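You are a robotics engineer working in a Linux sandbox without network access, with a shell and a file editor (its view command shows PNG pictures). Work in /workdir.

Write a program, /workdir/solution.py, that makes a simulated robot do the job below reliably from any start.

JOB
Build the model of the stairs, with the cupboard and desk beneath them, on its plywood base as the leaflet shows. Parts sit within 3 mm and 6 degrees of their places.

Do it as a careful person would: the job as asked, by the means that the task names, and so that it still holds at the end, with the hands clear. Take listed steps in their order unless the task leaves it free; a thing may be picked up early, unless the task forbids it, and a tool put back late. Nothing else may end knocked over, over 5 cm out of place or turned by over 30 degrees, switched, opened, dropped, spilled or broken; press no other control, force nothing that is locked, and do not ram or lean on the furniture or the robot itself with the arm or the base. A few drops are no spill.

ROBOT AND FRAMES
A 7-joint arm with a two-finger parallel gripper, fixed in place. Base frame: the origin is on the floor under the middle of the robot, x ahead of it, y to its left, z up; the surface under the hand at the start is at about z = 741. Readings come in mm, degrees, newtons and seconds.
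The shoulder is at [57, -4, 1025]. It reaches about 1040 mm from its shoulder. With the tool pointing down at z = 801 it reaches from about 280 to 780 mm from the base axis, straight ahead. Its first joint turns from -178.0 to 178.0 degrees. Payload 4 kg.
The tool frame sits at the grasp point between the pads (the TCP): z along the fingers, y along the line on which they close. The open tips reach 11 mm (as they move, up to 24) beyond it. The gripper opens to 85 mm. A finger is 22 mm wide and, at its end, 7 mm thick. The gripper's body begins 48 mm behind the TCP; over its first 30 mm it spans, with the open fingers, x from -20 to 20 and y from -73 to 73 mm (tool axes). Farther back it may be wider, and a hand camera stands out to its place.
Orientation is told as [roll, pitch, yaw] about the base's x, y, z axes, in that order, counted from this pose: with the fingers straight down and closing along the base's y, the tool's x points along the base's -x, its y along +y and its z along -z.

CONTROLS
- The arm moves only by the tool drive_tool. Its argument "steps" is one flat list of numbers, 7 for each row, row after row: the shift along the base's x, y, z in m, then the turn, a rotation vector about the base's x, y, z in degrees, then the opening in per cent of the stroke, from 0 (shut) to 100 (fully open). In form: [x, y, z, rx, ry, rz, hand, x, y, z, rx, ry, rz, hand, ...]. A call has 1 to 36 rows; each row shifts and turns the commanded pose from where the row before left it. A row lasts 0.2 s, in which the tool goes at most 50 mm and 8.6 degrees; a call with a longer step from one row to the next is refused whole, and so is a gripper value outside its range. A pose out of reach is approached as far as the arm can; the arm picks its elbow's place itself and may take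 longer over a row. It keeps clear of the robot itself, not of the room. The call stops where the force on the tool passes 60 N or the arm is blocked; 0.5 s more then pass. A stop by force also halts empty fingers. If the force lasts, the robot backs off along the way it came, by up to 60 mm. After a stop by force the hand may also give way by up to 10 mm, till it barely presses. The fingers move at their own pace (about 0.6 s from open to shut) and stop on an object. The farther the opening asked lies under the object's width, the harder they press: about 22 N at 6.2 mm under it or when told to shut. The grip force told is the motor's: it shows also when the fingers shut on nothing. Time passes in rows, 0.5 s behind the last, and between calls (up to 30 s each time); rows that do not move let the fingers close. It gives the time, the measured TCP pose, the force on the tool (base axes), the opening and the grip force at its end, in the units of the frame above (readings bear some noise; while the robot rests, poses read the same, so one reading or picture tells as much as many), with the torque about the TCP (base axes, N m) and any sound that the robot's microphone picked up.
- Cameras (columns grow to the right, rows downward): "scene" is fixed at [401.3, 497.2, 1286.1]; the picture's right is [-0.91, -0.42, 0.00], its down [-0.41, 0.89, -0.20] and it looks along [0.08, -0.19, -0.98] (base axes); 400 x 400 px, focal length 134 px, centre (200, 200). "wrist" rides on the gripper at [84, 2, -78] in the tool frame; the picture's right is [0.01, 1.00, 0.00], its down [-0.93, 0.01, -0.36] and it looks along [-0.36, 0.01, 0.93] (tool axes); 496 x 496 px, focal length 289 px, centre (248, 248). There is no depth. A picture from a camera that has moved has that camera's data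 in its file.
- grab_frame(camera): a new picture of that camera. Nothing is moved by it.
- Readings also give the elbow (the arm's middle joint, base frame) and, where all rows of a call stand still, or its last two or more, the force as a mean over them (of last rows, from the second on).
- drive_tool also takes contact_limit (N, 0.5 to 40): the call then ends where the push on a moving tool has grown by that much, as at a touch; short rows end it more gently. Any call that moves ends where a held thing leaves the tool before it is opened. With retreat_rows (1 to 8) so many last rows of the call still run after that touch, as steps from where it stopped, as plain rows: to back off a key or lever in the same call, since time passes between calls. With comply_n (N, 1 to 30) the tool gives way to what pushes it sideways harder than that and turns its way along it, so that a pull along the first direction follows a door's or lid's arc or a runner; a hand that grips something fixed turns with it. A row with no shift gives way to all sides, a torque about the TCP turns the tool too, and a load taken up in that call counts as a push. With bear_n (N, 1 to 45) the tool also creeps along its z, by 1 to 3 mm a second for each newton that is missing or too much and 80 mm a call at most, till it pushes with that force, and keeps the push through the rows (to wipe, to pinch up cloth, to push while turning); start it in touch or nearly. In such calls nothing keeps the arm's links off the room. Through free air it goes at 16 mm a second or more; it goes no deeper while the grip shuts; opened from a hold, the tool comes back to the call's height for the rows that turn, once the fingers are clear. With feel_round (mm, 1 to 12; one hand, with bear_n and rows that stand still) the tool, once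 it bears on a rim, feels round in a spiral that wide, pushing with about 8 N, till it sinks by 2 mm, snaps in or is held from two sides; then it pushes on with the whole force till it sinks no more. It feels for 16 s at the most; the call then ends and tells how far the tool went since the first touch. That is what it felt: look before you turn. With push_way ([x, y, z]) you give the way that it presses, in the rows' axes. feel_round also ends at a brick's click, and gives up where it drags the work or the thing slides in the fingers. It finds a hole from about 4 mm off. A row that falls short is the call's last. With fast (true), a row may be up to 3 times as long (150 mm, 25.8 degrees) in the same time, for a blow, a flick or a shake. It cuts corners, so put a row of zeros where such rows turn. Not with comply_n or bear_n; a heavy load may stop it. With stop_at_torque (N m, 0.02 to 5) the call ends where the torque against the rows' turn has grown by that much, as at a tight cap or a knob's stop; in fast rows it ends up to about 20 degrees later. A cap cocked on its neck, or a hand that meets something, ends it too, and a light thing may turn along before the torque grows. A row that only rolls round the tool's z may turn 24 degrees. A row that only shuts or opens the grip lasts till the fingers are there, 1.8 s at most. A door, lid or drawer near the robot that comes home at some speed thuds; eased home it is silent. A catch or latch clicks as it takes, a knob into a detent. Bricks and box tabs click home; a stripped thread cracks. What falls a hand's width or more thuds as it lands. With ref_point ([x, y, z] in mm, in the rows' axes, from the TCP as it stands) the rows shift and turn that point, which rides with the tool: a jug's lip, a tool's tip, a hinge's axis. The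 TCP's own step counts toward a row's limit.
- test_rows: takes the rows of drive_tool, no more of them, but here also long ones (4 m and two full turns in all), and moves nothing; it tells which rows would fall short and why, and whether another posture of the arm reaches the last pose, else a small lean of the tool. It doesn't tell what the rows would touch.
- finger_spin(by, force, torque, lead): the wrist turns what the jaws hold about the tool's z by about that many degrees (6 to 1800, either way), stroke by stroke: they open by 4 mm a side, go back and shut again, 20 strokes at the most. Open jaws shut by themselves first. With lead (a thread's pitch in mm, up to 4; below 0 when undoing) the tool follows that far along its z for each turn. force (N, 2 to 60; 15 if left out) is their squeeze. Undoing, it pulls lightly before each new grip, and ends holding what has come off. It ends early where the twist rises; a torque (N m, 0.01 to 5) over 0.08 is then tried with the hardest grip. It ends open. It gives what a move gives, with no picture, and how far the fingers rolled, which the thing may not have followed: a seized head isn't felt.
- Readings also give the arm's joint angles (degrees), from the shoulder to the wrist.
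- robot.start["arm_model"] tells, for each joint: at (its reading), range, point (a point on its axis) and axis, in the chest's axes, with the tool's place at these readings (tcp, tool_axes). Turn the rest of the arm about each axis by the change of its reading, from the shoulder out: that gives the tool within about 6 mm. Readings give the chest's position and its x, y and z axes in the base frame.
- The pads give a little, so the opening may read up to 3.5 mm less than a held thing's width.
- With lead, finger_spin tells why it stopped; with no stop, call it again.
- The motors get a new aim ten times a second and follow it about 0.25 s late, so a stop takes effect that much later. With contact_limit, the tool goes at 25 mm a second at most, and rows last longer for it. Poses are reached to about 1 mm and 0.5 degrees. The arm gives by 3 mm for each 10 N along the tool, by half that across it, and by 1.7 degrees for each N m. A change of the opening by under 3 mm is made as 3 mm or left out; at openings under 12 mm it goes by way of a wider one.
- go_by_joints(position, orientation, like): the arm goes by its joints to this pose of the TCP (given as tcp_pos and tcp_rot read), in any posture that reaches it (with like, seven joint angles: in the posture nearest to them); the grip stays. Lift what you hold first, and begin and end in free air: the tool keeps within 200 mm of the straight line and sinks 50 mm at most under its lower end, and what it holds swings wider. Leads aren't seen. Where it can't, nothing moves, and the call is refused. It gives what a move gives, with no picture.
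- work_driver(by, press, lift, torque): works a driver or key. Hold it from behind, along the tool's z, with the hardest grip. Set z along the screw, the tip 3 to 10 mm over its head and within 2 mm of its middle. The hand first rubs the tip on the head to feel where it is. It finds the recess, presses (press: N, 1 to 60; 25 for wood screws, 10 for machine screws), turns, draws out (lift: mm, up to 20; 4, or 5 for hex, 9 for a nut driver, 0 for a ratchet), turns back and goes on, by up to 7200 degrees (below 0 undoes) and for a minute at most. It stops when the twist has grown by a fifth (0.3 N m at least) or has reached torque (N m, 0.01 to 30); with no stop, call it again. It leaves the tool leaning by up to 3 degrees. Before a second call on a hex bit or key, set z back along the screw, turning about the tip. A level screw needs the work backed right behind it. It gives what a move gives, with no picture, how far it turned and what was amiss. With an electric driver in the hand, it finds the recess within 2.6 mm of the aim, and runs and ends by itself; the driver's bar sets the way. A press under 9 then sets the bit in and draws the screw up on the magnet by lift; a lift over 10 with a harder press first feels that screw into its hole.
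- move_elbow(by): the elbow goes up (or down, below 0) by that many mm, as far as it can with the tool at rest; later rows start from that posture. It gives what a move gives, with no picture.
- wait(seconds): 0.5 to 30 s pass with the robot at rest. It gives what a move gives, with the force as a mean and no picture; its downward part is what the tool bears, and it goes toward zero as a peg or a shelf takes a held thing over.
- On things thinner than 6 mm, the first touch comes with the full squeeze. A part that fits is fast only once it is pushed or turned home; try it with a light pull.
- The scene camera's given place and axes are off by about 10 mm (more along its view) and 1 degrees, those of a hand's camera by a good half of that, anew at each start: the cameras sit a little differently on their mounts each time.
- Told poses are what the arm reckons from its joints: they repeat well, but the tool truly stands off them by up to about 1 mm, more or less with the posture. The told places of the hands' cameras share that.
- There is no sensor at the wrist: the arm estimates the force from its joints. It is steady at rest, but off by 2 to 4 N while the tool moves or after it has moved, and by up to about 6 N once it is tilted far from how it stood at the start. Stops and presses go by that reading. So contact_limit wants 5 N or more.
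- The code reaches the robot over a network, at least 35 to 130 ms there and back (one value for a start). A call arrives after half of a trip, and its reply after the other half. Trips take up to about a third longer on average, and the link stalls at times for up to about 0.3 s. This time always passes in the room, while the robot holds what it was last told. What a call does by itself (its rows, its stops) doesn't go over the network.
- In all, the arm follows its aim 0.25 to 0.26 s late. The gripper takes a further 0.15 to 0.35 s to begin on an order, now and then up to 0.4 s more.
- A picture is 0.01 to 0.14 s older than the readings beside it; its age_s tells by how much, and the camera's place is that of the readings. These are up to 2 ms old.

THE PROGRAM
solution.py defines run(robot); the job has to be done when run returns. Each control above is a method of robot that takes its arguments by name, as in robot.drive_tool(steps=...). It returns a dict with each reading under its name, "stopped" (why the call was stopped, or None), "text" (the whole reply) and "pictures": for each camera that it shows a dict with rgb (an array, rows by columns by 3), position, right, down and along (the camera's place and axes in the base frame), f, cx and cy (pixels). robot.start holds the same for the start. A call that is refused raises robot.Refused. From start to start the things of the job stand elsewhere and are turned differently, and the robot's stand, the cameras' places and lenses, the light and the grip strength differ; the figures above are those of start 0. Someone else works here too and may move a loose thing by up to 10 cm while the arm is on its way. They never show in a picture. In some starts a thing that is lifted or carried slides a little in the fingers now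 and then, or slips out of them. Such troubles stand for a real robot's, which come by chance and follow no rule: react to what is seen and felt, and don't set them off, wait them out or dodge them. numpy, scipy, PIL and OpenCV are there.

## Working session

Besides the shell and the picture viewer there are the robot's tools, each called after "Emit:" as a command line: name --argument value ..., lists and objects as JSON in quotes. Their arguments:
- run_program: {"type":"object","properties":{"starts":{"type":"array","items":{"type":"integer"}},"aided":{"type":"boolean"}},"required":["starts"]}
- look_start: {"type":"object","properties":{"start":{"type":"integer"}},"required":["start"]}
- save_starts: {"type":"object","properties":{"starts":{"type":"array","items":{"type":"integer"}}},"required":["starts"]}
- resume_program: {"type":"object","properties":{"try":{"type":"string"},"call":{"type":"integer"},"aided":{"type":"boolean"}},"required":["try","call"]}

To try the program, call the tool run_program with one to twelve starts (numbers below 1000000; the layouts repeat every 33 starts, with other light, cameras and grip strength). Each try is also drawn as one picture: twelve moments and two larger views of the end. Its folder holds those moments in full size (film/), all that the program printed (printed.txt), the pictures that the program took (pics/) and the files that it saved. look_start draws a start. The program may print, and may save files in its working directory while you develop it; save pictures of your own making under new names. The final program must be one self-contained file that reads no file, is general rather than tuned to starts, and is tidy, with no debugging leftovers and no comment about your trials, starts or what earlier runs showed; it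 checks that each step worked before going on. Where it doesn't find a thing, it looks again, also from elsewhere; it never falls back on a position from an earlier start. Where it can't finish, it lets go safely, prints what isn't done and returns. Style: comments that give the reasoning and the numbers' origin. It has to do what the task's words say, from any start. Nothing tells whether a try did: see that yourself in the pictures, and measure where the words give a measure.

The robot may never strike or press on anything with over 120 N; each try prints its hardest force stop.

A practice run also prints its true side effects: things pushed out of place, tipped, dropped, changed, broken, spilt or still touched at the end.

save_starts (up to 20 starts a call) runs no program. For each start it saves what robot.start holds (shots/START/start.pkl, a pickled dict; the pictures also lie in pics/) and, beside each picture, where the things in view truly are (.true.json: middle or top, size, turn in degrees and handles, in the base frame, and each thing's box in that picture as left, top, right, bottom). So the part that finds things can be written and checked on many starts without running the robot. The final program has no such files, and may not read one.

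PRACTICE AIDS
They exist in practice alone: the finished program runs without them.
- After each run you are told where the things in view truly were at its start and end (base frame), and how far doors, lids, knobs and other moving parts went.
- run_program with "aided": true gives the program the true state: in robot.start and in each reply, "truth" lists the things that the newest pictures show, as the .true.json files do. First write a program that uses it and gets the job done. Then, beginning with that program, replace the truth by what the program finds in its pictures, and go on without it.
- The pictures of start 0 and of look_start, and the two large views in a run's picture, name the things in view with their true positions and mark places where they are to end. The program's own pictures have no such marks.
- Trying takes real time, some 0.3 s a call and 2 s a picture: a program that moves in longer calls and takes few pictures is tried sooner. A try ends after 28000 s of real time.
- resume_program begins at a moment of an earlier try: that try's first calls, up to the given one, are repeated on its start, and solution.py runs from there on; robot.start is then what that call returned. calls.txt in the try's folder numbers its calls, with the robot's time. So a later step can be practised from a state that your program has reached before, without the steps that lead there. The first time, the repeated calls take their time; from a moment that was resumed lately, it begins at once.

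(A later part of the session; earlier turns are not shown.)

```bash
cd /workdir; ls; wc -l src/*.py; cat build.sh; cat src/00*.py src/05*.py src/10*.py
```

```text
build.sh
core.py
data
pics
runs
shots
solution.py
src
start0
tools
v
   16 src/05_dev.py
  228 src/10_geometry.py
  125 src/20_models.py
  132 src/25_plan.py
  198 src/30_vision.py
   84 src/40_search.py
  130 src/50_arm.py
  162 src/60_bench.py
  158 src/70_finder.py
  304 src/80_hands.py
  149 src/90_builder.py
 1686 total
#!/bin/sh
# build.sh [dev file]: core.py = the program; solution.py = program (+ dev file)
cd /workdir; cat src/*.py > core.py
if [ -n "$1" ]; then cat core.py tools/devlog.py "$@" > solution.py; else cp core.py solution.py; fi
NOTES = []
def note(*a):
    s = " ".join(f"{x:.2f}" if isinstance(x, (float, np.floating)) else str(x) for x in a)
    NOTES.append(s)
    if ECHO[0]: print(s)
ECHO = [False]
def ps(T): return "(" + " ".join(f"{x:.1f}" for x in T[:3,3]) + " | " + " ".join(f"{x:.1f}" for x in Rotation.from_matrix(T[:3,:3]).as_euler('xyz',degrees=True)) + ")"
MARKS = []
def mark(view, shape, T):
    MARKS.append((getattr(view, "id", -1), next(k for k, v in globals().items() if v is shape), T))
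def against(view, part, T):
    c = apply(T, part.shape.centre)
    near = [t for t in getattr(view, "truth", None) or [] if t["name"].split()[-1] in part.kind.name or part.kind.name in t["name"]]
    if not near: return ""
    t = min(near, key=lambda t: norm(t["centre"] - c))
    return f"TRUE {np.round(t['centre'] - c, 1)} foot {t['foot_top_z'][0] - apply(T, part.shape.corners)[:, 2].min():.1f} tilt {t.get('tilt')}"
import collections
import contextlib
import functools
import itertools

import cv2
import numpy as np
from scipy.optimize import linprog
from scipy.spatial import ConvexHull
from scipy.spatial.transform import Rotation

# ----------------------------------------------------------------------------
# Rigid geometry. A pose is a 4 x 4 matrix; lengths are in mm, angles in degrees.
# ----------------------------------------------------------------------------

EX, EY, EZ = np.eye(3)


def pose(position=(0, 0, 0), axes=np.eye(3)):
    T = np.eye(4)
    T[:3, :3], T[:3, 3] = axes, position
    return T


def shift(x=0.0, y=0.0, z=0.0):
    return pose((x, y, z))


def turn(vector, about=(0, 0, 0)):
    """The turn by a rotation vector about a point."""
    R = cv2.Rodrigues(np.radians(vector))[0]
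    return pose(about - R @ about, R)


def inv(T):
    return pose(-T[:3, :3].T @ T[:3, 3], T[:3, :3].T)


def apply(T, points):
    return np.asarray(points) @ T[:3, :3].T + T[:3, 3]


def norm(v):
    return np.sqrt(np.square(v).sum(-1))


def unit(v):
    return v / np.maximum(norm(v), 1e-9)[..., None]


def wrap(angle):
    return (angle + 180) % 360 - 180


def bearing(v):
    return np.degrees(np.arctan2(v[1], v[0]))


def angle_between(a, b):
    return np.degrees(np.arccos(np.clip(unit(a) @ unit(b), -1, 1)))


def turn_between(A, B):
    """The rotation vector, in the outer frame, that takes A's axes to B's."""
    return Rotation.from_matrix(B[:3, :3] @ A[:3, :3].T).as_rotvec(degrees=True)


def turn_onto(a, b):
    """The least rotation vector that takes the direction a to b."""
    return unit(np.cross(a, b)) * angle_between(a, b)


def along_line(a, b, spacing):
    """Evenly spread points between a and b, the ends left out."""
    n = max(1, int(round(norm(b - a) / spacing)))
    return a + np.outer((np.arange(n) + 0.5) / n, b - a)


class Solid:
    """A convex body, kept as its corners, face planes and edges."""

    def __init__(self, corners):
        self.corners = np.array(corners, float)
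        hull = ConvexHull(self.corners)
        planes, face = np.unique(hull.equations.round(5) + 0.0, axis=0, return_inverse=True)
        self.normals, self.offsets = planes[:, :3], planes[:, 3]
        self.triangles = list(zip(self.corners[hull.simplices], hull.equations[:, :3]))
        self.edges = []
        for i, neighbours in enumerate(hull.neighbors):
            for k, j in enumerate(neighbours):
                if face[i] < face[j]:
                    a, b = self.corners[np.delete(hull.simplices[i], k)]
                    self.edges.append((a, b, self.normals[face[i]], self.normals[face[j]]))

    def distance(self, points):
        """Signed distance; it errs on the small side beyond edges and corners."""
        return (self.normals @ points.T + self.offsets[:, None]).max(0)

    def hides(self, points, eye):
        """Which of the lines from the points to the eye pass through the body."""
        start = self.normals @ points.T + self.offsets[:, None]
        rate = (self.normals @ eye + self.offsets)[:, None] - start
        cross = -start / np.where(abs(rate) < 1e-9, -1e-9, rate)
        enter = np.where(rate < 1e-9, cross, 0).max(0)
        leave = np.where(rate >= 1e-9, cross, 1).min(0)
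        return np.maximum(enter, 0) < np.minimum(leave, 1)

    def skin(self, spacing):
        """Points spread over the faces, with their normals."""
        points, normals = [], []
        for (a, b, c), normal in self.triangles:
            n = int(round(norm(np.cross(b - a, c - a)) / 2 / spacing ** 2))
            uv = (0.3 + np.outer(np.arange(n), (0.7549, 0.5698))) % 1   # an even (R2) sequence
            uv = np.where(uv.sum(1, keepdims=True) > 1, 1 - uv, uv)
            points.append(a + uv @ [b - a, c - a])
            normals.append(np.tile(normal, (n, 1)))
        return np.vstack(points), np.vstack(normals)

    def cloud(self, spacing):
        """Points on the corners, edges and faces, for clearance tests."""
        lines = [along_line(a, b, spacing) for a, b, _, _ in self.edges if norm(b - a) > spacing]
        return np.vstack([self.corners, self.skin(spacing)[0]] + lines)


def box(xs, ys, zs):
    """A box; a single number stands for a size centred on zero."""
    return Solid(list(itertools.product(*[(-s / 2, s / 2) if np.isscalar(s) else s for s in (xs, ys, zs)])))


def circle(x, y, z, radius, n=12):
    a = np.arange(n) * 2 * np.pi / n
    return np.c_[x + radius * np.cos(a), y + radius * np.sin(a), np.full(n, z)]


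def rectangle(x, y, z, length, width):
    return np.array([(x + i * length / 2, y + j * width / 2, z) for i, j in ((-1, -1), (1, -1), (1, 1), (-1, 1))])


def rod(x, y, zs, radius):
    return Solid(np.vstack([circle(x, y, z, radius, 8) for z in zs]))


class Shape:
    """What a thing looks like and the room that it takes.

    solids  convex pieces whose outer edges show in pictures
    marks   (closed outline, face normal): rims of holes and slots
    turned  (x, y, [(z, radius), ...]): round pieces, which show their silhouette
    """

    def __init__(self, colour, solids=(), marks=(), turned=(), spacing=3.0):
        self.colour, self.turned = colour, turned
        rods = [rod(x, y, (z0, z1), (r0 + r1) / 2) for x, y, profile in turned
                for (z0, r0), (z1, r1) in zip(profile, profile[1:]) if z1 - z0 > 1]
        self.opaque, self.solids = list(solids) or rods, list(solids) + rods
        self.flat_sided = bool(solids)
        self.cloud = np.vstack([s.cloud(max(8, spacing)) for s in self.solids])
        self.corners = self.cloud[ConvexHull(self.cloud).vertices]
        self.low, self.high = self.corners.min(0), self.corners.max(0)
        self.centre, self.radius = (self.low + self.high) / 2, norm(self.high - self.low) / 2

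        # One row per edge point: place, tangent and the normals of the two faces that meet there.
        rows = [np.zeros((0, 4, 3))]
        for solid in solids:
            for a, b, n1, n2 in solid.edges:
                p = along_line(a, b, spacing)
                # Where another piece covers one of the faces, there is no edge to see.
                for n, m in ((n1, n2), (n2, n1)):
                    p = p[self.distance(p + 0.1 * n - 0.3 * unit(m - (m @ n) * n)) > 0]
                rows.append(np.stack(np.broadcast_arrays(p, unit(b - a), n1, n2), 1))
        for outline, n in marks:
            for a, b in zip(outline, np.roll(outline, -1, 0)):
                rows.append(np.stack(np.broadcast_arrays(along_line(a, b, spacing), unit(b - a), n, n), 1))
        out = circle(0, 0, 0, 1, 24)
        for x, y, profile in turned:
            slopes = unit(np.diff(profile, axis=0))
            for (z, r), (dz0, dr0), (dz1, dr1) in zip(profile[1:], slopes, slopes[1:]):
                if dr0 * dz1 > dr1 * dz0:       # a rim, not a groove
                    rim = (x, y, z) + r * out, np.cross(EZ, out), dz0 * out - dr0 * EZ, dz1 * out - dr1 * EZ
                    rows.append(np.stack(rim, 1)[::1 if r > 4 else 2])
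        self.edges = np.vstack(rows)

        points, normals = map(np.vstack, zip(*[s.skin(2 * spacing if solids else spacing) for s in self.opaque]))
        outside = self.distance(points + 0.1 * normals) > 0
        self.skin, self.skin_normals = points[outside], normals[outside]

    def distance(self, points):
        return np.min([s.distance(points) for s in self.solids], 0)

    def laid(self, R):
        """The pose, turned as R, with the middle over the origin and the lowest point at z = 0."""
        return pose(-apply(R, self.centre) * (1, 1, 0) - apply(R, self.corners)[:, 2].min() * EZ) @ R

    def hides(self, points, eye):
        return np.any([s.hides(points, eye) for s in self.opaque], 0)

    def outline(self, eye):
        """The edge points that an eye in the shape's frame can see, and their tangents."""
        p, t, n1, n2 = self.edges.transpose(1, 0, 2)
        look = unit(eye - p)
        away, facing = np.sort([(look * n1).sum(1), (look * n2).sum(1)], 0)
        blunt = abs((n1 * n2).sum(1) - 0.8) < 0.199       # such an edge shows only as a silhouette
        seen = (facing > 0.05) & ~(blunt & (away > 0.05))
        points, tangents = [p[seen]], [t[seen]]
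        for x, y, profile in self.turned:
            foot = np.array([x, y, 0.0])
            e = eye - foot
            towards = unit(e * (1, 1, 0))
            for (z0, r0), (z1, r1) in zip(profile, profile[1:]):
                # The eye's rays graze a cone where its normal is square to them.
                cosine = (r0 + (r1 - r0) / max(z1 - z0, 1e-6) * (e[2] - z0)) / max(norm(e[:2]), 1e-6)
                if z1 > z0 and abs(cosine) < 0.9:
                    for side in (-1, 1):
                        out = cosine * towards + side * np.sqrt(1 - cosine ** 2) * np.cross(EZ, towards)
                        a, b = foot + r0 * out + z0 * EZ, foot + r1 * out + z1 * EZ
                        points.append(along_line(a, b, 2.0))
                        tangents.append(np.tile(unit(b - a), (len(points[-1]), 1)))
        points, tangents = np.vstack(points), np.vstack(tangents)
        look = unit(eye - points)
        if self.flat_sided:
            hidden = self.hides(points + 0.5 * look, eye)
        else:
            ray = points[:, None] + look[:, None] * np.arange(1.0, 100, 1.5)[:, None]
            z, r = np.transpose(self.turned[0][2])
            hidden = (norm(ray[..., :2]) < np.interp(ray[..., 2], z, r, 0, 0) - 0.1).any(1)
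        return points[~hidden], tangents[~hidden]

cat: 'src/00*.py': No such file or directory
```

```bash
cd /workdir; cat src/20*.py src/25*.py
```

```text
# ----------------------------------------------------------------------------
# The kit. Sizes are measured from the parts. The model frame has its origin in
# the middle of the base's top, x up the stairs, y to the wall string and z up.
# A part's own frame has the axes that it will have in the finished model.
# ----------------------------------------------------------------------------

BASE_THICK, SLOT_DEPTH, TREAD_THICK, TENON = 18.0, 8.0, 6.0, 17.0
RUN, RISE, FIRST_RISE = 40.0, 26.0, 28.0
STRING_Y, CUPBOARD_X, LEG_X = 40.0, -14.0, 88.5
STEP_X = -102.0 + RUN * np.arange(6)          # pins and holes of the strings
STEP_Z = FIRST_RISE + RISE * np.arange(6)     # over a string's foot
PITCH = np.degrees(np.arctan2(RISE, RUN))
RAIL_AXES = turn(-PITCH * EY)                 # x along the handrail


def pin(x, y, z, height, radius):
    return x, y, [(z, radius), (z + height - 2, radius), (z + height, radius / 2)]


def holes(places, z_top, z_bottom, radius):
    return [(circle(x, y, z, radius), n) for x, y in places
            for z, n in ((z_top, EZ), (z_bottom, -EZ)) if z is not None]


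def plate(outline, thickness=12.0):
    """An upright board with a convex outline in x and z."""
    return Solid([(x, y, z) for x, z in outline for y in (-thickness / 2, thickness / 2)])


def open_string_boards():
    def soffit(x):
        return 8 + (x + 80) * RISE / RUN
    boards = [box((-120, -80), 12, (0, FIRST_RISE)), box((106, 120), 12, (0, STEP_Z[5]))]
    for k in range(1, 6):
        a, b = -120 + RUN * k, min(-80 + RUN * k, 106)
        boards.append(plate([(a, soffit(a)), (b, soffit(b)), (b, STEP_Z[k]), (a, STEP_Z[k])]))
    return boards


def rail_pieces():
    """A 12 x 10 bar with rounded corners, and a block at each end."""
    section = [(i * y, j * z / np.cos(np.radians(PITCH))) for y, z in ((5.95, 3.7), (4.65, 5))
               for i in (-1, 1) for j in (-1, 1)]
    bar = Solid([(x, y, z + x * RISE / RUN) for x in (-92.15, 92.15) for y, z in section])
    return [bar] + [box((92.15 * s, 107.85 * s), 15.7, (58.15 * s, 71.85 * s)) for s in (-1, 1)]


BASE = Shape("wood", [box(296, 128, (-BASE_THICK, 0))],
             [(rectangle(x, y, 0, length + 0.6, width + 0.6), EZ) for x, y, length, width in
              ((0, STRING_Y, 240, 12), (-100, -STRING_Y, 40, 12), (113, -STRING_Y, 14, 12), (LEG_X, 0, 12, 50))],
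             [pin(CUPBOARD_X + x, 6, 0, 9.5, 2.5) for x in (-11, 11)], spacing=4.0)
CUPBOARD = Shape("wood", [box(44, 50, (0, 56)), box((22, 38), 50, (30, 40))],
                 [(rectangle(0, 0, 56, 40.9, 46.9), EZ)], [pin(32, 0, 40, 6, 2)])
LEG = Shape("wood", [box(12, 50, (0, 48))], turned=[pin(0, 0, 48, 6, 2)], spacing=2.5)
WELL = Shape("wood", [box(89.5, 50, (0, 4))] + [box(89.5, (21.6 * s, 25 * s), (4, 14)) for s in (-1, 1)]
             + [box((41.35 * s, 44.75 * s), 43.2, (4, 14)) for s in (-1, 1)],
             holes(((-35.25, 0), (35.25, 0)), 4, 0, 2.4))
LID = Shape("wood", [box(89.4, (-27.8, 25), (0, 2.5)),
                     Solid([(x, y, z) for x in (-44.7, 44.7)
                            for y, z in ((-27.8, 2.5), (-25.3, 0), (-28.1, -13.5), (-30.6, -13.5))])])
WALL_STRING = Shape("blue", [box((x - 18, x + 22), 12, (0, z)) for x, z in zip(STEP_X, STEP_Z)],
                    turned=[pin(x, 0, z, 6, 2.5) for x, z in zip(STEP_X, STEP_Z)], spacing=4.0)
OPEN_STRING = Shape("white", open_string_boards(),
                    [(circle(x, 0, z, 2.8), EZ) for x, z in zip(STEP_X, STEP_Z)], spacing=4.0)
TREAD = Shape("wood", [box(43, 100, (0, TREAD_THICK))], holes(((0, -STRING_Y), (0, STRING_Y)), TREAD_THICK, 0, 2.9))
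TENON_PROFILE = [(0, 0), (0, 1.3), (2, 2.5), (TENON, 2.5)]
BALUSTER = Shape("white", turned=[(0, 0, TENON_PROFILE + [
    (TENON, 5), (31, 5), (34.5, 3.8), (40.3, 5), (90, 4.2), (95, 2.6), (95, 0)])])
NEWEL = Shape("brown", turned=[(0, 0, TENON_PROFILE + [
    (TENON, 6.9), (38, 6.9), (42, 4.4), (49, 6.3), (73, 4.7), (77, 6.9), (97, 6.9),
    (97, 2.5), (105, 2.5), (107, 1.3), (107, 0)])])
RAIL = Shape("brown", rail_pieces(), holes([(-100, 0)], -58, -72, 2.9) + holes([(100, 0)], 72, 58, 2.9))
LEAFLET = Shape("white", [Solid([(x, y, z) for x in (-210, 210)
                                 for y, z in ((0, 5.4), (150, 265.2), (151, 264.6), (1, 4.8))])], spacing=10.0)


def fitting(x, y, length, width, height):
    return box((x - length / 2, x + length / 2), (y - width / 2, y + width / 2), (-BASE_THICK, height - BASE_THICK))


# The racks are fixed to the bench like the base, so they are given in the model frame.
MAT_X, MAT_Y = (-550, 530), (-250, 430)
POST_RACK = Shape("white", [fitting(303.5, -180, 242, 32, 22)])
RACKS = [POST_RACK] + [Shape("white", bars, spacing=10.0) for bars in (
    [fitting(x, -6, 10, 208, 10) for x in (210, 260, 342, 392)] + [fitting(301, 93, 192, 10, 5)],
    [fitting(-243, y, 87, 18, 18) for y in (-120, 93.5)] + [fitting(-242, -13, 15, 196, 6)],
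    [fitting(x, -165, 12, 50, 12) for x in (-70, 70)] + [fitting(0, -144, 128, 10, 5)],
    [fitting(x, -177.5, 10, 30, 15) for x in (-375, -325)] + [fitting(-350, -167, 40, 10, 5)])]
# The wall, and room for whatever stands on the bench beyond the mat's ends.
SURROUNDINGS = [Shape("white", [solid], spacing=100.0) for solid in (
    fitting(0, MAT_Y[1] + 100, 1600, 200, 900),
    fitting(MAT_X[0] - 170, 90, 300, 680, 80), fitting(MAT_X[1] + 170, 90, 300, 680, 80))]


FINGER_WIDTH = 22.0


def tip_reach(opening):
    """How far the fingertips stand beyond the TCP: they swing on 57.5 mm links."""
    return np.sqrt(57.5 ** 2 - (opening / 2 - 5.7) ** 2) - 32.6


def finger_solids(opening):
    """Pad, backing and links of both fingers, in the tool frame."""
    y, tip = opening / 2, tip_reach(opening)
    knuckle = 64 + 0.11 * opening
    outlines = [(FINGER_WIDTH, [(y, tip), (y + 7.5, tip), (y + 7.5, tip - 38), (y, tip - 38)]),
                (FINGER_WIDTH, [(y + 7, tip - 12), (y + 14, tip - 38), (y + 7, tip - 38)]),
                (39, [(y + 2, tip - 39), (y + 14, tip - 38), (y + 31, tip - 45), (knuckle, tip - 80),
                      (knuckle, tip - 96), (40, -95), (10, -95), (y + 1, tip - 48)])]
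    return [Solid([(x, side * v, z) for v, z in outline for x in (-width / 2, width / 2)])
            for width, outline in outlines for side in (-1, 1)]


# Palm, wrist, the two camera housings and the cable box, in the tool frame.
HAND_BODY = np.vstack([solid.cloud(15) for solid in (
    box(60, 80, (-80, -62)), rod(0, 0, (-140, -78), 44), rod(0, 0, (-350, -140), 50),
    box((40, 108), 44, (-125, -68)), box((40, 100), 100, (-180, -120)), box((-74, -40), 46, (-155, -95)))])


@functools.lru_cache(maxsize=None)
def finger_cloud(opening):
    return np.vstack([solid.cloud(6 if k < 4 else 12) for k, solid in enumerate(finger_solids(opening))])


# ----------------------------------------------------------------------------
# How each kind of part lies, is held and goes in.
# ----------------------------------------------------------------------------

# pose is the tool's, in the part's frame. A rough grip only serves to set a fallen part on another face.
Grip = collections.namedtuple("Grip", "cost pose width rough")
# Near the bench the hand can lean 55 degrees with its camera up and 38 with it down: a quarter turn in all.
WIDE_LEANS = (0, 20, 36, 45, 54)


def grips(point, across, width, depths, cost=0.0, approach=-EZ, leans=(0, 15, 30, 45), cants=(0,), rough=False):
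    """Ways to pinch a part at a point. Both tips pass the point by one of the depths, the first being the best.

    The hand may lean either way along the pads, or be canted a little across them.
    """
    axes, found = pose(point, np.column_stack([np.cross(across, approach), across, approach])), []
    leans, cants = (np.union1d(angles, np.negative(angles)) for angles in (leans, cants))
    for (k, depth), lean, cant, half in itertools.product(enumerate(depths), leans, cants, (0, 180)):
        depth += abs(np.sin(np.radians([cant, lean]))) @ (width / 2, -FINGER_WIDTH / 2)
        tool = axes @ shift(z=depth) @ turn(cant * EX) @ turn(lean * EY) @ turn(half * EZ) @ shift(z=-tip_reach(width))
        found.append(Grip(cost + abs(lean) / 20 + abs(cant) / 6 + 0.6 * k, tool, width, rough))
    return found


def rough_grips(point, across, width, depth, *approaches):
    return [grip for way in approaches for grip in grips(point, across, width, [depth], 1, way, WIDE_LEANS, rough=True)]


class Kind:
    """
    rests   how it usually lies on the bench, up to a turn about the vertical
    faces   how it can lie on a flat top after a fall; the first is the proper way
    entry   how far over its place it first meets its pins or slots
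    push    the force (N) that it bears there without turning in the weakest grip
    camera  the sides (model bearings) from which the hand's camera sees it go in well
    twins   the turns that leave it the same
    """

    def __init__(self, name, shape, rests, faces, holds, entry, push, camera, twins=()):
        self.name, self.shape, self.entry, self.push, self.camera = name, shape, entry, push, camera
        self.rests, self.faces, self.twins = rests, [shape.laid(turn(face)) for face in faces], [np.eye(4), *twins]
        self.grips = [grip for grip in sorted(holds, key=lambda grip: grip.cost)
                      if shape.distance(apply(grip.pose, finger_cloud(grip.width + 10))).min() > 0.5]

    def nearest_twin(self, T, other):
        """Of the poses that look the same as T, the one that is turned least from another."""
        return min((T @ twin for twin in self.twins), key=lambda U: norm(turn_between(other, U)))

    def up(self, T):
        """At pose T, the upward normal of the face that the part most nearly lies on."""
        return max((T[:3, :3] @ twin[:3, :3] @ face[2, :3] for twin in self.twins for face in self.faces),
                   key=lambda normal: normal[2])


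HALF_TURN, ANY_TURN = [turn(180 * EZ)], [turn(a * EZ) for a in range(15, 360, 15)]
UPRIGHT = np.zeros(3)
LID_LIES = -13.6 * EX              # on a flat top the lid lies on its lip and its back edge

CUPBOARDS = Kind(
    "cupboard", CUPBOARD, [shift()], [UPRIGHT, 90 * EX, -90 * EX, -90 * EY, 62 * EY, 180 * EX],
    grips((0, 0, 56), EY, 50, [24]) + grips((0, 0, 56), EX, 44, [8.5], 3)
    + rough_grips((0, 0, 28), EY, 50, 12, EX, -EX, EZ) + rough_grips((8, 0, 35), EX, 60, 12, EY, -EY),
    entry=9.5, push=10, camera=(0, 180))
LEGS = Kind(
    "desk leg", LEG, [shift()], [UPRIGHT, 90 * EY, 90 * EX],
    grips((0, 0, 48), EX, 12, [23]) + grips((0, 0, 48), EY, 50, [23], 2)
    + rough_grips((0, 0, 26), EY, 50, 6, EX) + rough_grips((0, 0, 26), EX, 12, 8, EY),
    entry=SLOT_DEPTH, push=10, camera=(90, 180), twins=HALF_TURN)
WELLS = Kind(
    "desk well", WELL, [shift()], [UPRIGHT, 180 * EX, -90 * EY, 90 * EX],
    grips((0, 0, 14), EY, 50, [13, 10, 7]) + grips((43, 0, 14), EX, 3.4, [8, 5], 4)
    + rough_grips((15, 0, 7), EY, 50, 6.5, EZ, -EZ) + rough_grips((38, 19, 7), EZ, 14, 17, -EY),
    entry=6, push=6, camera=(0, 180), twins=HALF_TURN)
LIDS = Kind(
    "desk lid", LID, [shift(z=6) @ turn(LID_LIES)] + [shift(z=16) @ turn(tilt * EX) for tilt in (-5, 0, 5)],
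    [LID_LIES, 180 * EX, 90 * EY, -90 * EY],
    [grip for x in (0, -25, 25) for grip in grips((x, -2.5, -6.7), turn(LID_LIES)[1, :3], 57.5, [4, 1.8, 0.6],
                                                  abs(x) / 15, -turn(LID_LIES)[2, :3], cants=(0, 6))]
    + rough_grips((0, -2.8, 0), EY, 55.6, 3, EZ),
    entry=13.5, push=6, camera=(0, 180))
WALL_STRINGS, OPEN_STRINGS = (Kind(       # over the centre of mass; a fallen one by its top step
    name, shape, [shift(z=2)], [UPRIGHT, 90 * EX, -90 * EX],
    grips(point, EY, 12, [12]) + rough_grips((100, 0, 145), EX, 40, 6, EY, -EY),
    entry=SLOT_DEPTH, push=6, camera=(180,))
    for name, shape, point in (("wall string", WALL_STRING, (32, 0, 95)), ("open string", OPEN_STRING, (24, 0, 93))))
TREADS = Kind(       # on the ladder, on the mat, or with one edge fallen off the ladder's end
    "tread", TREAD, [shift(z=10) @ turn(90 * EZ), shift(), shift(z=7) @ turn(11 * EY), shift(z=8.5) @ turn(23 * EY)],
    [UPRIGHT, 90 * EY],
    [grip for y in (0, -17, 17, -36, 36) for grip in grips((0, y, 0), EX, 43, [5, 0.4, -1.2], abs(y) / 25, cants=(0, 6))]
    + rough_grips((-21.5, 0, 3), EZ, 6, 14, EX),
    entry=6, push=6, camera=(90,), twins=HALF_TURN)
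BALUSTERS, NEWELS = (Kind(
    name, shape, [shift(z=5)], [90 * EY],
    grips((0, 0, z), EY, width, [12]) + grips((0, 0, z), EY, width, [9, width / 2], 1, EX, WIDE_LEANS),
    entry=TENON, push=8, camera=(90, 180), twins=ANY_TURN)
    for name, shape, z, width in (("baluster", BALUSTER, 80, 9), ("newel post", NEWEL, 87, 14)))
RAILS = Kind(
    "handrail", RAIL, [shift(z=18) @ turn(roll * EX) @ inv(RAIL_AXES) for roll in (-90, 90)],
    [PITCH * EY, 90 * EX, -90 * EX],
    [grip for s in (0, 26, 36) for grip in grips(s * RAIL_AXES[:3, 0], EY, 12, [11, 8, 5], s / 40, leans=(0, 15, 30))]
    + [grip for s in (0, -30, 30) for side in (-EY, EY)
       for grip in grips(s * RAIL_AXES[:3, 0], RAIL_AXES[:3, 2], 10, [7], abs(s) / 40, side, (0, 15, 30), rough=True)],
    entry=10, push=6, camera=(180,), twins=[turn(180 * EY)])


class Part:
    """One part of the kit: its place in the model frame, the parts it rests on, and its pose once found."""

    def __init__(self, kind, place, *mates):
        self.kind, self.shape, self.place, self.mates = kind, kind.shape, shift(*place), mates
        self.release = np.eye(4)      # where the fingers let go of it, seen from its place
        self.pose, self.fitted = None, False


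def leaflet_steps():
    """The parts in the leaflet's order."""
    step_z = STEP_Z - SLOT_DEPTH
    post_z = step_z + TREAD_THICK - TENON
    cupboard, leg = Part(CUPBOARDS, (CUPBOARD_X, 0, 0)), Part(LEGS, (LEG_X, 0, -SLOT_DEPTH))
    well = Part(WELLS, (LEG_X - 35.25, 0, 40), cupboard, leg)
    lid = Part(LIDS, (LEG_X - 35.25, 0, 54), well)
    strings = [Part(WALL_STRINGS, (0, STRING_Y, -SLOT_DEPTH)), Part(OPEN_STRINGS, (0, -STRING_Y, -SLOT_DEPTH))]
    treads = [Part(TREADS, (x, 0, z), *strings) for x, z in zip(STEP_X, step_z)]
    # Behind the second tread the cupboard leaves 4.5 mm for a 7.5 mm finger. That tread is set on its
    # pin with its back edge raised over the cupboard's top, and sinks the last 8 mm by itself.
    treads[1].release = shift(z=5.3) @ turn(-10.5 * EY)
    balusters, newels = ([Part(kind, (STEP_X[k], -STRING_Y, post_z[k]), treads[k]) for k in steps]
                         for kind, steps in ((BALUSTERS, (1, 2, 3, 4)), (NEWELS, (0, 5))))
    rail = Part(RAILS, (STEP_X.mean(), -STRING_Y, post_z.mean() + 97 + 7), *newels)
    return [cupboard, leg, well, lid, *strings, *treads, *balusters, *newels, rail]
```

```bash
cd /workdir; cat src/30*.py src/40*.py src/50*.py
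```

```text
# ----------------------------------------------------------------------------
# Measuring: a shape's edges are laid on the edges in the pictures.
# ----------------------------------------------------------------------------

def sample(image, uv, mode=cv2.INTER_LINEAR):
    uv = uv.astype(np.float32)
    return cv2.remap(image, uv[..., 0], uv[..., 1], mode)


def ramp(x, zero, one):
    return np.clip((x - zero) / (one - zero), 0, 1)


def in_sight(points, eye, blockers):
    """Which points no (shape, pose) blocker hides from the eye."""
    seen, middle = np.ones(len(points), bool), points.mean(0)
    spread, sight = norm(points - middle).max(), middle - eye
    for shape, T in blockers:
        centre = apply(T, shape.centre) - eye
        if norm(centre - np.clip(centre @ sight / (sight @ sight), 0, 1) * sight) < shape.radius + spread:
            seen &= ~shape.hides(apply(inv(T), points + 1.5 * unit(eye - points)), apply(inv(T), eye))
    return seen


COLOURS = ("wood", "brown", "white", "blue")


class View:
    """One picture. `mount` corrects the camera's told pose and is shared by the hand's views."""

    def __init__(self, picture, mount=np.eye(4), tool=None, opening=None):
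        self.rgb, self.f = np.ascontiguousarray(picture["rgb"], np.uint8), float(picture["f"])
        self.middle = np.array([picture["cx"], picture["cy"]]) - 0.5    # pixel centres are whole numbers
        u, _, vt = np.linalg.svd(np.column_stack([picture[k] for k in ("right", "down", "along")]))
        self.told, self.mount = pose(picture["position"], u @ vt), mount
        self.tool, self.opening = tool, opening

    @property
    def camera(self):
        return self.told @ self.mount

    @property
    def eye(self):
        return self.camera[:3, 3]

    def pixels(self, local):
        return self.middle + self.f * local[..., :2] / np.maximum(local[..., 2:], 1.0)

    def project(self, points):
        return self.pixels(apply(inv(self.camera), points))

    def gradient(self):
        smooth = cv2.GaussianBlur(self.rgb.astype(np.float32), (0, 0), 0.6)
        return [cv2.Scharr(smooth, cv2.CV_32F, dx, 1 - dx, scale=1 / 32) for dx in (1, 0)]

    def free(self):
        """1 where the picture shows the room, 0 on the fingers and at the border."""
        mask = np.zeros(self.rgb.shape[:2], np.uint8)
        mask[4:-4, 4:-4] = 1
        if self.tool is not None:
            for solid in finger_solids(self.opening):
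                hull = cv2.convexHull(self.project(apply(self.tool, solid.corners)).round().astype(np.int32))
                cv2.fillConvexPoly(mask, hull, 0)
        return cv2.erode(mask, np.ones((5, 5), np.uint8))

    def colours(self):
        """How well each pixel fits each of the kit's COLOURS, 0 to 255.

        Light and cast vary, so colours are taken as log ratios against the green mat's in the same picture.
        """
        r, g, b = np.log(cv2.GaussianBlur(self.rgb.astype(np.float32), (0, 0), 0.8) + 4).transpose(2, 0, 1)
        tone = np.stack([r - g, b - g, g], -1)
        pixels = cv2.blur(tone, (5, 5))[::3, ::3][(self.free[::3, ::3] > 0) & (g[::3, ::3] > np.log(35))]
        green = pixels[:, 0] + 0.3 * pixels[:, 1]
        mat = np.median(pixels[green <= np.percentile(green, 8)], 0)
        for _ in range(3):
            off = norm(pixels[:, :2] - mat[:2])
            mat = np.median(pixels[off <= max(0.05, off.min())], 0)
        red, blue, light = (tone - mat).transpose(2, 0, 1)
        warm = red - 0.25 * blue
        wood = ramp(warm, 0.15, 0.3) * ramp(light, -1.2, -0.7)
        brown = ramp(red, 0.2, 0.38) * ramp(light, 0.55, 0.25)
        white = ramp(light, 0.05, 0.4) * ramp(warm, 0.42, 0.28) * ramp(red, 0.02, 0.08)
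        slate = np.maximum(ramp(blue, 0.04, 0.12) * ramp(light, 0.8, 0.5), wood)     # its cut edges are bare wood
        return (255 * np.stack([wood, brown, white, slate], -1)).astype(np.uint8)

    def blot_out(self, shape, T):
        local = apply(inv(self.camera) @ T, shape.cloud)
        uv = self.pixels(local[local[:, 2] > 20])
        if len(uv):
            cv2.fillConvexPoly(self.free, cv2.convexHull(uv.round().astype(np.int32)), 0)

    def shows(self, points, blockers=()):
        """Which points lie in the picture, hidden neither by the fingers nor by (shape, pose) blockers."""
        if not len(points):
            return np.zeros(0, bool)
        inside = sample(self.free, self.project(points)[None], cv2.INTER_NEAREST)[0] > 0
        return inside & in_sight(points, self.eye, blockers)

    def outline(self, shape, T, blockers):
        points, tangents = shape.outline(apply(inv(T), self.eye))
        seen = self.shows(apply(T, points), blockers)
        return points[seen], tangents[seen]

    def edges_near(self, local, tangents, reach):
        """For edge points in the camera's frame: the picture's best edge within `reach` pixels across each.

        Gives the normals in the picture, the offsets along them, how clear each edge is (0 to 1)
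        and the share of its length that foreshortening leaves.
        """
        uv = self.pixels(local)
        along = self.pixels(local + tangents) - uv
        length = np.minimum(norm(along) * local[:, 2] / self.f, 1)
        normal = unit(along)[:, ::-1] * (1, -1)
        offsets = np.arange(-reach - 0.5, reach + 0.6, 0.5)
        gx, gy = (sample(g, uv[:, None] + offsets[:, None] * normal[:, None], cv2.INTER_CUBIC) for g in self.gradient)
        nx, ny = normal.T[:, :, None, None]
        across, aslant = norm(gx * nx + gy * ny), norm(gy * nx - gx * ny)
        # Grain gives slopes of about 3 grey levels a pixel; a clear edge is steeper and runs the right way.
        clear = across ** 2 / (across ** 2 + 4 * aslant ** 2 + 6.0 ** 2)
        before, peak, after = across[:, :-2], across[:, 1:-1], across[:, 2:]
        clear = clear[:, 1:-1] * ((peak >= before) & (peak > after))
        best = np.arange(len(uv)), (clear * peak ** 0.3 * np.exp(-(offsets[1:-1] / reach) ** 2)).argmax(1)
        vertex = 0.25 * (after - before)[best] / np.maximum((2 * peak - before - after)[best], 1e-6)
        return normal, offsets[1:-1][best[1]] + np.clip(vertex, -0.25, 0.25), clear[best], length


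class Group:
    """Several (shape, pose) members that are fitted as one."""

    def __init__(self, members):
        self.members = members

    def outline(self, eye):
        seen = [(T, *shape.outline(apply(inv(T), eye))) for shape, T in self.members]
        return np.vstack([apply(T, p) for T, p, _ in seen]), np.vstack([t @ T[:3, :3].T for T, _, t in seen])


def twist(x):
    return shift(*x[:3]) @ turn(x[3:6])


def twist_rows(points, pull):
    """How much a twist (mm, degrees) moves points along the given directions."""
    return np.hstack([pull, np.radians(np.cross(points, pull))])


Fit = collections.namedtuple("Fit", "pose support count spread mount")


def fit(shape, start, views, freedom, frame=None, blockers=(), reaches=(6, 4, 2.5, 1.5, 1.5), mount_freedom=1e-4):
    """Move a shape from `start` till its edges lie on the pictures' (robust Gauss-Newton).

    freedom holds the standard deviations of the shifts along, and turns about, the axes of `frame`.
    The arm's told pose is off by some tenths of a millimetre, differently in each posture, so every
    view but the last may shift by that much: the result holds for the newest view's posture.
    support is the share of the outline that was found again, count the number of points behind it.
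    """
    frame = pose(apply(start, shape.centre)) if frame is None else frame
    sigma = np.r_[freedom, np.broadcast_to(mount_freedom, 6), np.full(3 * len(views) - 3, 0.3), [1e-4] * 3]
    x, prior = np.zeros(len(sigma)), np.diag(sigma ** -2.0)
    outlines = None
    for round_, reach in enumerate(reaches):
        T = frame @ twist(x[:6]) @ inv(frame) @ start
        if round_ in (0, 2):
            outlines = [view.outline(shape, T, blockers) for view in views]
        rows = []
        for k, (view, (points, tangents)) in enumerate(zip(views, outlines)):
            if len(points):
                own = slice(12 + 3 * k, 15 + 3 * k)
                camera = view.camera @ twist(x[6:12]) @ shift(*x[own])
                M, F = inv(camera) @ T, inv(frame) @ camera
                local = apply(M, points)
                normal, offset, clear, length = view.edges_near(local, tangents @ M[:3, :3].T, reach)
                depth = np.maximum(local[:, 2:], 1.0)
                pull = np.c_[normal, -(normal * local[:, :2]).sum(1, keepdims=True) / depth] * view.f / depth
                J = np.zeros((len(local), len(x)))
                J[:, :6] = twist_rows(apply(F, local) - x[:3], pull @ F[:3, :3].T)
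                J[:, 6:12], J[:, own] = -twist_rows(local, pull), -pull
                rows.append((J, offset, clear, length))
        if not rows:
            return Fit(start, 0.0, 0, np.asarray(freedom, float), np.eye(4))
        J, offset, clear, length = (np.concatenate(column) for column in zip(*rows))
        step = np.zeros(len(x))
        for scale in (reach, reach / 2, reach / 3):
            # Neighbouring points share their errors, so each counts as good to one pixel only.
            weight = clear * length / (1 + ((offset - J @ step) / scale) ** 2)
            H = J.T @ (J * weight[:, None]) + prior
            step = np.linalg.solve(H, J.T @ (weight * offset) - prior @ x)
        x += step
    found = clear * np.exp(-0.5 * ((offset - J @ step) / 0.8) ** 2)
    return Fit(frame @ twist(x[:6]) @ inv(frame) @ start, found @ length / max(length.sum(), 1.0), length.sum(),
               np.sqrt(np.diag(np.linalg.inv(H))[:6]), twist(x[6:12]))


# ----------------------------------------------------------------------------
# Finding: the pictures are laid on level planes. A thing's edges and colours
# agree between the views on the planes at their own heights.
# ----------------------------------------------------------------------------

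class Survey:
    """A patch of the table (ranges of x and y in `frame`) as several views show it."""

    CELL, LEVEL_STEP = 2.0, 3.0

    def __init__(self, views, frame, xs, ys):
        self.views, self.frame, self.levels = views, frame, {}
        self.x, self.y = np.meshgrid(np.arange(*xs, self.CELL), np.arange(*ys, self.CELL))

    def level(self, k):
        """Edge direction (as cosine and sine of twice its angle) and the COLOURS on plane number k."""
        if k not in self.levels:
            points = apply(self.frame, np.stack([self.x, self.y, np.full_like(self.x, k * self.LEVEL_STEP)], -1))
            total, count = np.zeros((6,) + self.x.shape, np.float32), np.full(self.x.shape, 0.05, np.float32)
            for view in self.views:
                uv = view.project(points)
                weight = sample(view.free, uv, cv2.INTER_NEAREST) * unit(view.eye - points)[..., 2].clip(0) ** 4
                flat = cv2.GaussianBlur(sample(view.rgb, uv).astype(np.float32), (0, 0), 0.7)
                gx, gy = (cv2.Sobel(flat, cv2.CV_32F, dx, 1 - dx, scale=1 / 8) for dx in (1, 0))
                xx, yy, xy = ((a * b) @ np.ones(3, np.float32) for a, b in ((gx, gx), (gy, gy), (gx, gy)))
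                total[:2] += weight * np.array([yy - xx, -2 * xy]) / (xx + yy + 12.0 ** 2)
                total[2:] += weight * sample(view.colours, uv).transpose(2, 0, 1) / 255
                count += weight
            self.levels[k] = total / count
        return self.levels[k]

    def add_shifted(self, score, layer, weight, point):
        dx, dy = np.round(point[:2] / self.CELL).astype(int)
        h, w = score.shape
        if abs(dx) < w and abs(dy) < h:
            score[max(-dy, 0):h - max(dy, 0), max(-dx, 0):w - max(dx, 0)] += \
                np.float32(weight) * layer[max(dy, 0):h + min(dy, 0), max(dx, 0):w + min(dx, 0)]

    def candidates(self, shape, rest, span, keep):
        """The likeliest poses of a shape that lies as in `rest`, turned by up to `span` about the vertical."""
        points, tangents = shape.outline(apply(inv(rest), 1e4 * EZ))
        points, tangents = apply(rest, points), tangents @ rest[:3, :3].T
        level = np.round(points[:, 2] / self.LEVEL_STEP).astype(int)
        flat = abs(tangents[:, 2]) < 0.5
        levels = [k for k, _ in collections.Counter(level[flat]).most_common(6)]
        chosen = np.flatnonzero(flat & np.isin(level, levels))
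        chosen = chosen[np.linspace(0, len(chosen) - 1, min(len(chosen), 48)).astype(int)]
        faces = apply(rest, shape.skin)[(shape.skin_normals @ rest[2, :3] > 0.4) | (not shape.flat_sided)]
        face_level = np.round(faces[:, 2] / self.LEVEL_STEP).astype(int)
        tinted = np.flatnonzero(np.isin(face_level, levels) | (not shape.flat_sided))
        tinted = tinted[np.linspace(0, len(tinted) - 1, min(len(tinted), 16)).astype(int)]

        best, best_yaw = np.full(self.x.shape, -9, np.float32), np.zeros(self.x.shape)
        step = np.clip(np.degrees(1.5 * self.CELL / norm(points[:, :2]).max()), 1.5, 6)
        for yaw in np.arange(-span / 2, span / 2 + 1e-6, step):
            R, score = turn(yaw * EZ), np.zeros_like(best)
            for i in chosen:
                twice = 2 * np.radians(bearing(tangents[i]) + yaw)
                for layer, share in zip(self.level(level[i]), (np.cos(twice), np.sin(twice))):
                    self.add_shifted(score, layer, share / len(chosen), apply(R, points[i]))
            for i in tinted:
                layer = self.level(face_level[i])[2 + COLOURS.index(shape.colour)]
                self.add_shifted(score, layer, 0.5 / len(tinted), apply(R, faces[i]))
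            best_yaw[score > best] = yaw
            best = np.maximum(best, score)
        peaks = np.flatnonzero(best == cv2.dilate(best, np.ones((9, 9), np.uint8)))
        return [self.frame @ shift(self.x.flat[i], self.y.flat[i]) @ turn(best_yaw.flat[i] * EZ) @ rest
                for i in peaks[np.argsort(-best.flat[peaks])[:keep]]]


def colour_match(shape, T, views, blockers=()):
    """The share of a shape's visible faces that shows its colour."""
    total, count = 0.0, 1.0
    for view in views:
        eye = apply(inv(T), view.eye)
        facing = (unit(eye - shape.skin) * shape.skin_normals).sum(1)
        points, facing = apply(T, shape.skin[facing > 0.2]), facing[facing > 0.2]
        if len(points):
            weight = facing * view.shows(points, blockers)
            total += weight @ sample(view.colours, view.project(points)[None])[0, :, COLOURS.index(shape.colour)] / 255
            count += weight.sum()
    return total / count


# ----------------------------------------------------------------------------
# The arm. Its lengths and joint ranges are those of robot.start["arm_model"].
# ----------------------------------------------------------------------------

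SHOULDER = np.array([60.0, 0.0, 1025.0])
UPPER_ARM, FOREARM, HAND = 421.0, 314.4, 309.5
LONGEST, SHORTEST = 716.0, 275.0       # shoulder to wrist, with the elbow well off both its stops
STROKE = 85.0
FINGERS_DOWN = turn(180 * EX)


def hand_axes(heading, lean=0.0):
    """Fingers down and the camera's side towards `heading`; then leant over to that side."""
    return turn(heading * EZ) @ turn(lean * EY) @ FINGERS_DOWN


def wrist_of(T):
    return apply(T, -HAND * EZ) - SHOULDER


def posture(T):
    """The joint angles, and the elbow's place, that give a pose with the elbow straight up."""
    wrist = wrist_of(T)
    d = np.clip(norm(wrist), UPPER_ARM - FOREARM + 1, UPPER_ARM + FOREARM - 1)
    at_shoulder, at_wrist = (np.degrees(np.arccos((a * a + d * d - b * b) / (2 * a * d)))
                             for a, b in ((UPPER_ARM, FOREARM), (FOREARM, UPPER_ARM)))
    j1, j2, j4 = bearing(wrist), angle_between(wrist, EZ) - at_shoulder, at_shoulder + at_wrist
    upper = turn(j1 * EZ) @ turn(j2 * EY)
    M = inv(upper @ turn(j4 * EY)) @ T
    joints = [j1, j2, 0.0, j4, -bearing(M[:2, 2]), angle_between(M[:3, 2], EZ), bearing(M[2, :2])]
    return joints, SHOULDER + UPPER_ARM * upper[:3, 2]


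def slack(T):
    """How far a pose lies inside the arm's reach, in mm or degrees; below 0 it is outside."""
    wrist = wrist_of(T)
    reach = min(LONGEST - norm(wrist), norm(wrist) - SHORTEST, norm(wrist[:2]) - 170)
    if reach < 0:
        return reach
    j5, j6, j7 = posture(T)[0][4:]
    return min(reach, 150 - abs(j5), 113 - j6, j6 - 15, 172 - abs(j7))


def within_reach(T):
    """The pose, drawn in or pushed out at its height till the wrist can be there."""
    wrist = wrist_of(T)
    near, far = (np.sqrt(max(d ** 2 - wrist[2] ** 2, 170 ** 2)) for d in (SHORTEST, LONGEST))
    return shift(*(unit(wrist[:2]) * np.clip(norm(wrist[:2]), near, far) - wrist[:2])) @ T


def blend(A, B, share):
    return pose(A[:3, 3] + share * (B - A)[:3, 3], (turn(share * turn_between(A, B)) @ A)[:3, :3])


def straight(A, B, step):
    """Poses from A to B that are `step` mm apart; a degree counts as 5 mm."""
    n = int(max(norm((B - A)[:3, 3]), 5 * norm(turn_between(A, B))) / step) + 1
    return [blend(A, B, (k + 1) / n) for k in range(n)]


def swing(A, B, step):
    """Like straight, but round the shoulder, and never turning the hand through its last joint's stop."""
    def split(T):
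        out = T[:3, 3] - SHOULDER
        radial = turn(-bearing(out) * EZ) @ T
        tilt = turn_onto(-EZ, radial[:3, 2])
        j7 = posture(T)[0][6]
        return np.r_[norm(out[:2]), out[2], bearing(out), j7 + wrap(bearing((turn(-tilt) @ radial)[:2, 0]) - j7), tilt]

    def join(q):
        return pose(SHOULDER) @ turn(q[2] * EZ) @ shift(q[0], 0, q[1]) @ turn(q[4:]) @ hand_axes(q[3])
    a, b = split(A), split(B)
    d = b - a
    length = max(norm([d[0], d[1], np.radians(d[2]) * max(a[0], b[0])]), 5 * (abs(d[2] + d[3]) + norm(d[4:])))
    n = int(length / step) + 1
    return [within_reach(join(a + d * (k + 1) / n)) for k in range(n)]


class Arm:
    """The robot's controls. Rows are steps from the commanded pose, which is tracked here as `aim`."""

    def __init__(self, robot):
        self.robot, self.mount = robot, np.eye(4)
        self.note(robot.start)
        self.aim, self.grip = self.tool, min(self.opening, STROKE)
        self.camera = inv(self.tool) @ View(self.picture("wrist")).told

    def note(self, reply):
        turned = Rotation.from_euler("xyz", reply["tcp_rot"], degrees=True).as_matrix()
        self.tool = pose(reply["tcp_pos"], turned @ np.diag([-1.0, 1.0, -1.0]))
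        self.opening, self.force = reply["opening"], np.array(reply["force"])
        self.joints, self.elbow, self.stopped = reply["joint angles"], np.array(reply["elbow"]), reply["stopped"]

    def picture(self, camera):
        return self.robot.grab_frame(camera=camera)["pictures"][camera]

    def view(self):
        view = View(self.picture("wrist"), self.mount, opening=self.opening)
        self.tool = view.tool = view.told @ inv(self.camera)    # the camera's axes are told with more digits
        return view

    def drive(self, path, **options):
        """Go through the poses, a row each where the limits allow. False if the arm was stopped on the way."""
        rows = []
        for goal in path:
            for T in straight(self.aim, goal, 42):
                rows.append([*(T - self.aim)[:3, 3] / 1000, *turn_between(self.aim, T), 100 * self.grip / STROKE])
                self.aim = T
        for first in range(0, len(rows), 36):
            self.note(self.robot.drive_tool(steps=np.ravel(rows[first:first + 36]).tolist(), **options))
            if self.stopped:
                self.aim = self.tool
                return False
        return True

    def glide(self, path, **options):
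        """Drive through free air and come to rest.

        There the tool lands within some tenths of a millimetre of its aim, which keeps the tracking true.
        """
        arrived = self.drive(path + path[-1:], **options)
        lost = norm((self.tool - self.aim)[:3, 3]) > 2.5 or norm(turn_between(self.aim, self.tool)) > 1.2
        self.aim = blend(self.aim, self.tool, 1.0 if lost else 0.3)
        return arrived and not lost

        self.grip = float(np.clip(opening, 0, STROKE))
        self.drive([self.aim] * 3)
```

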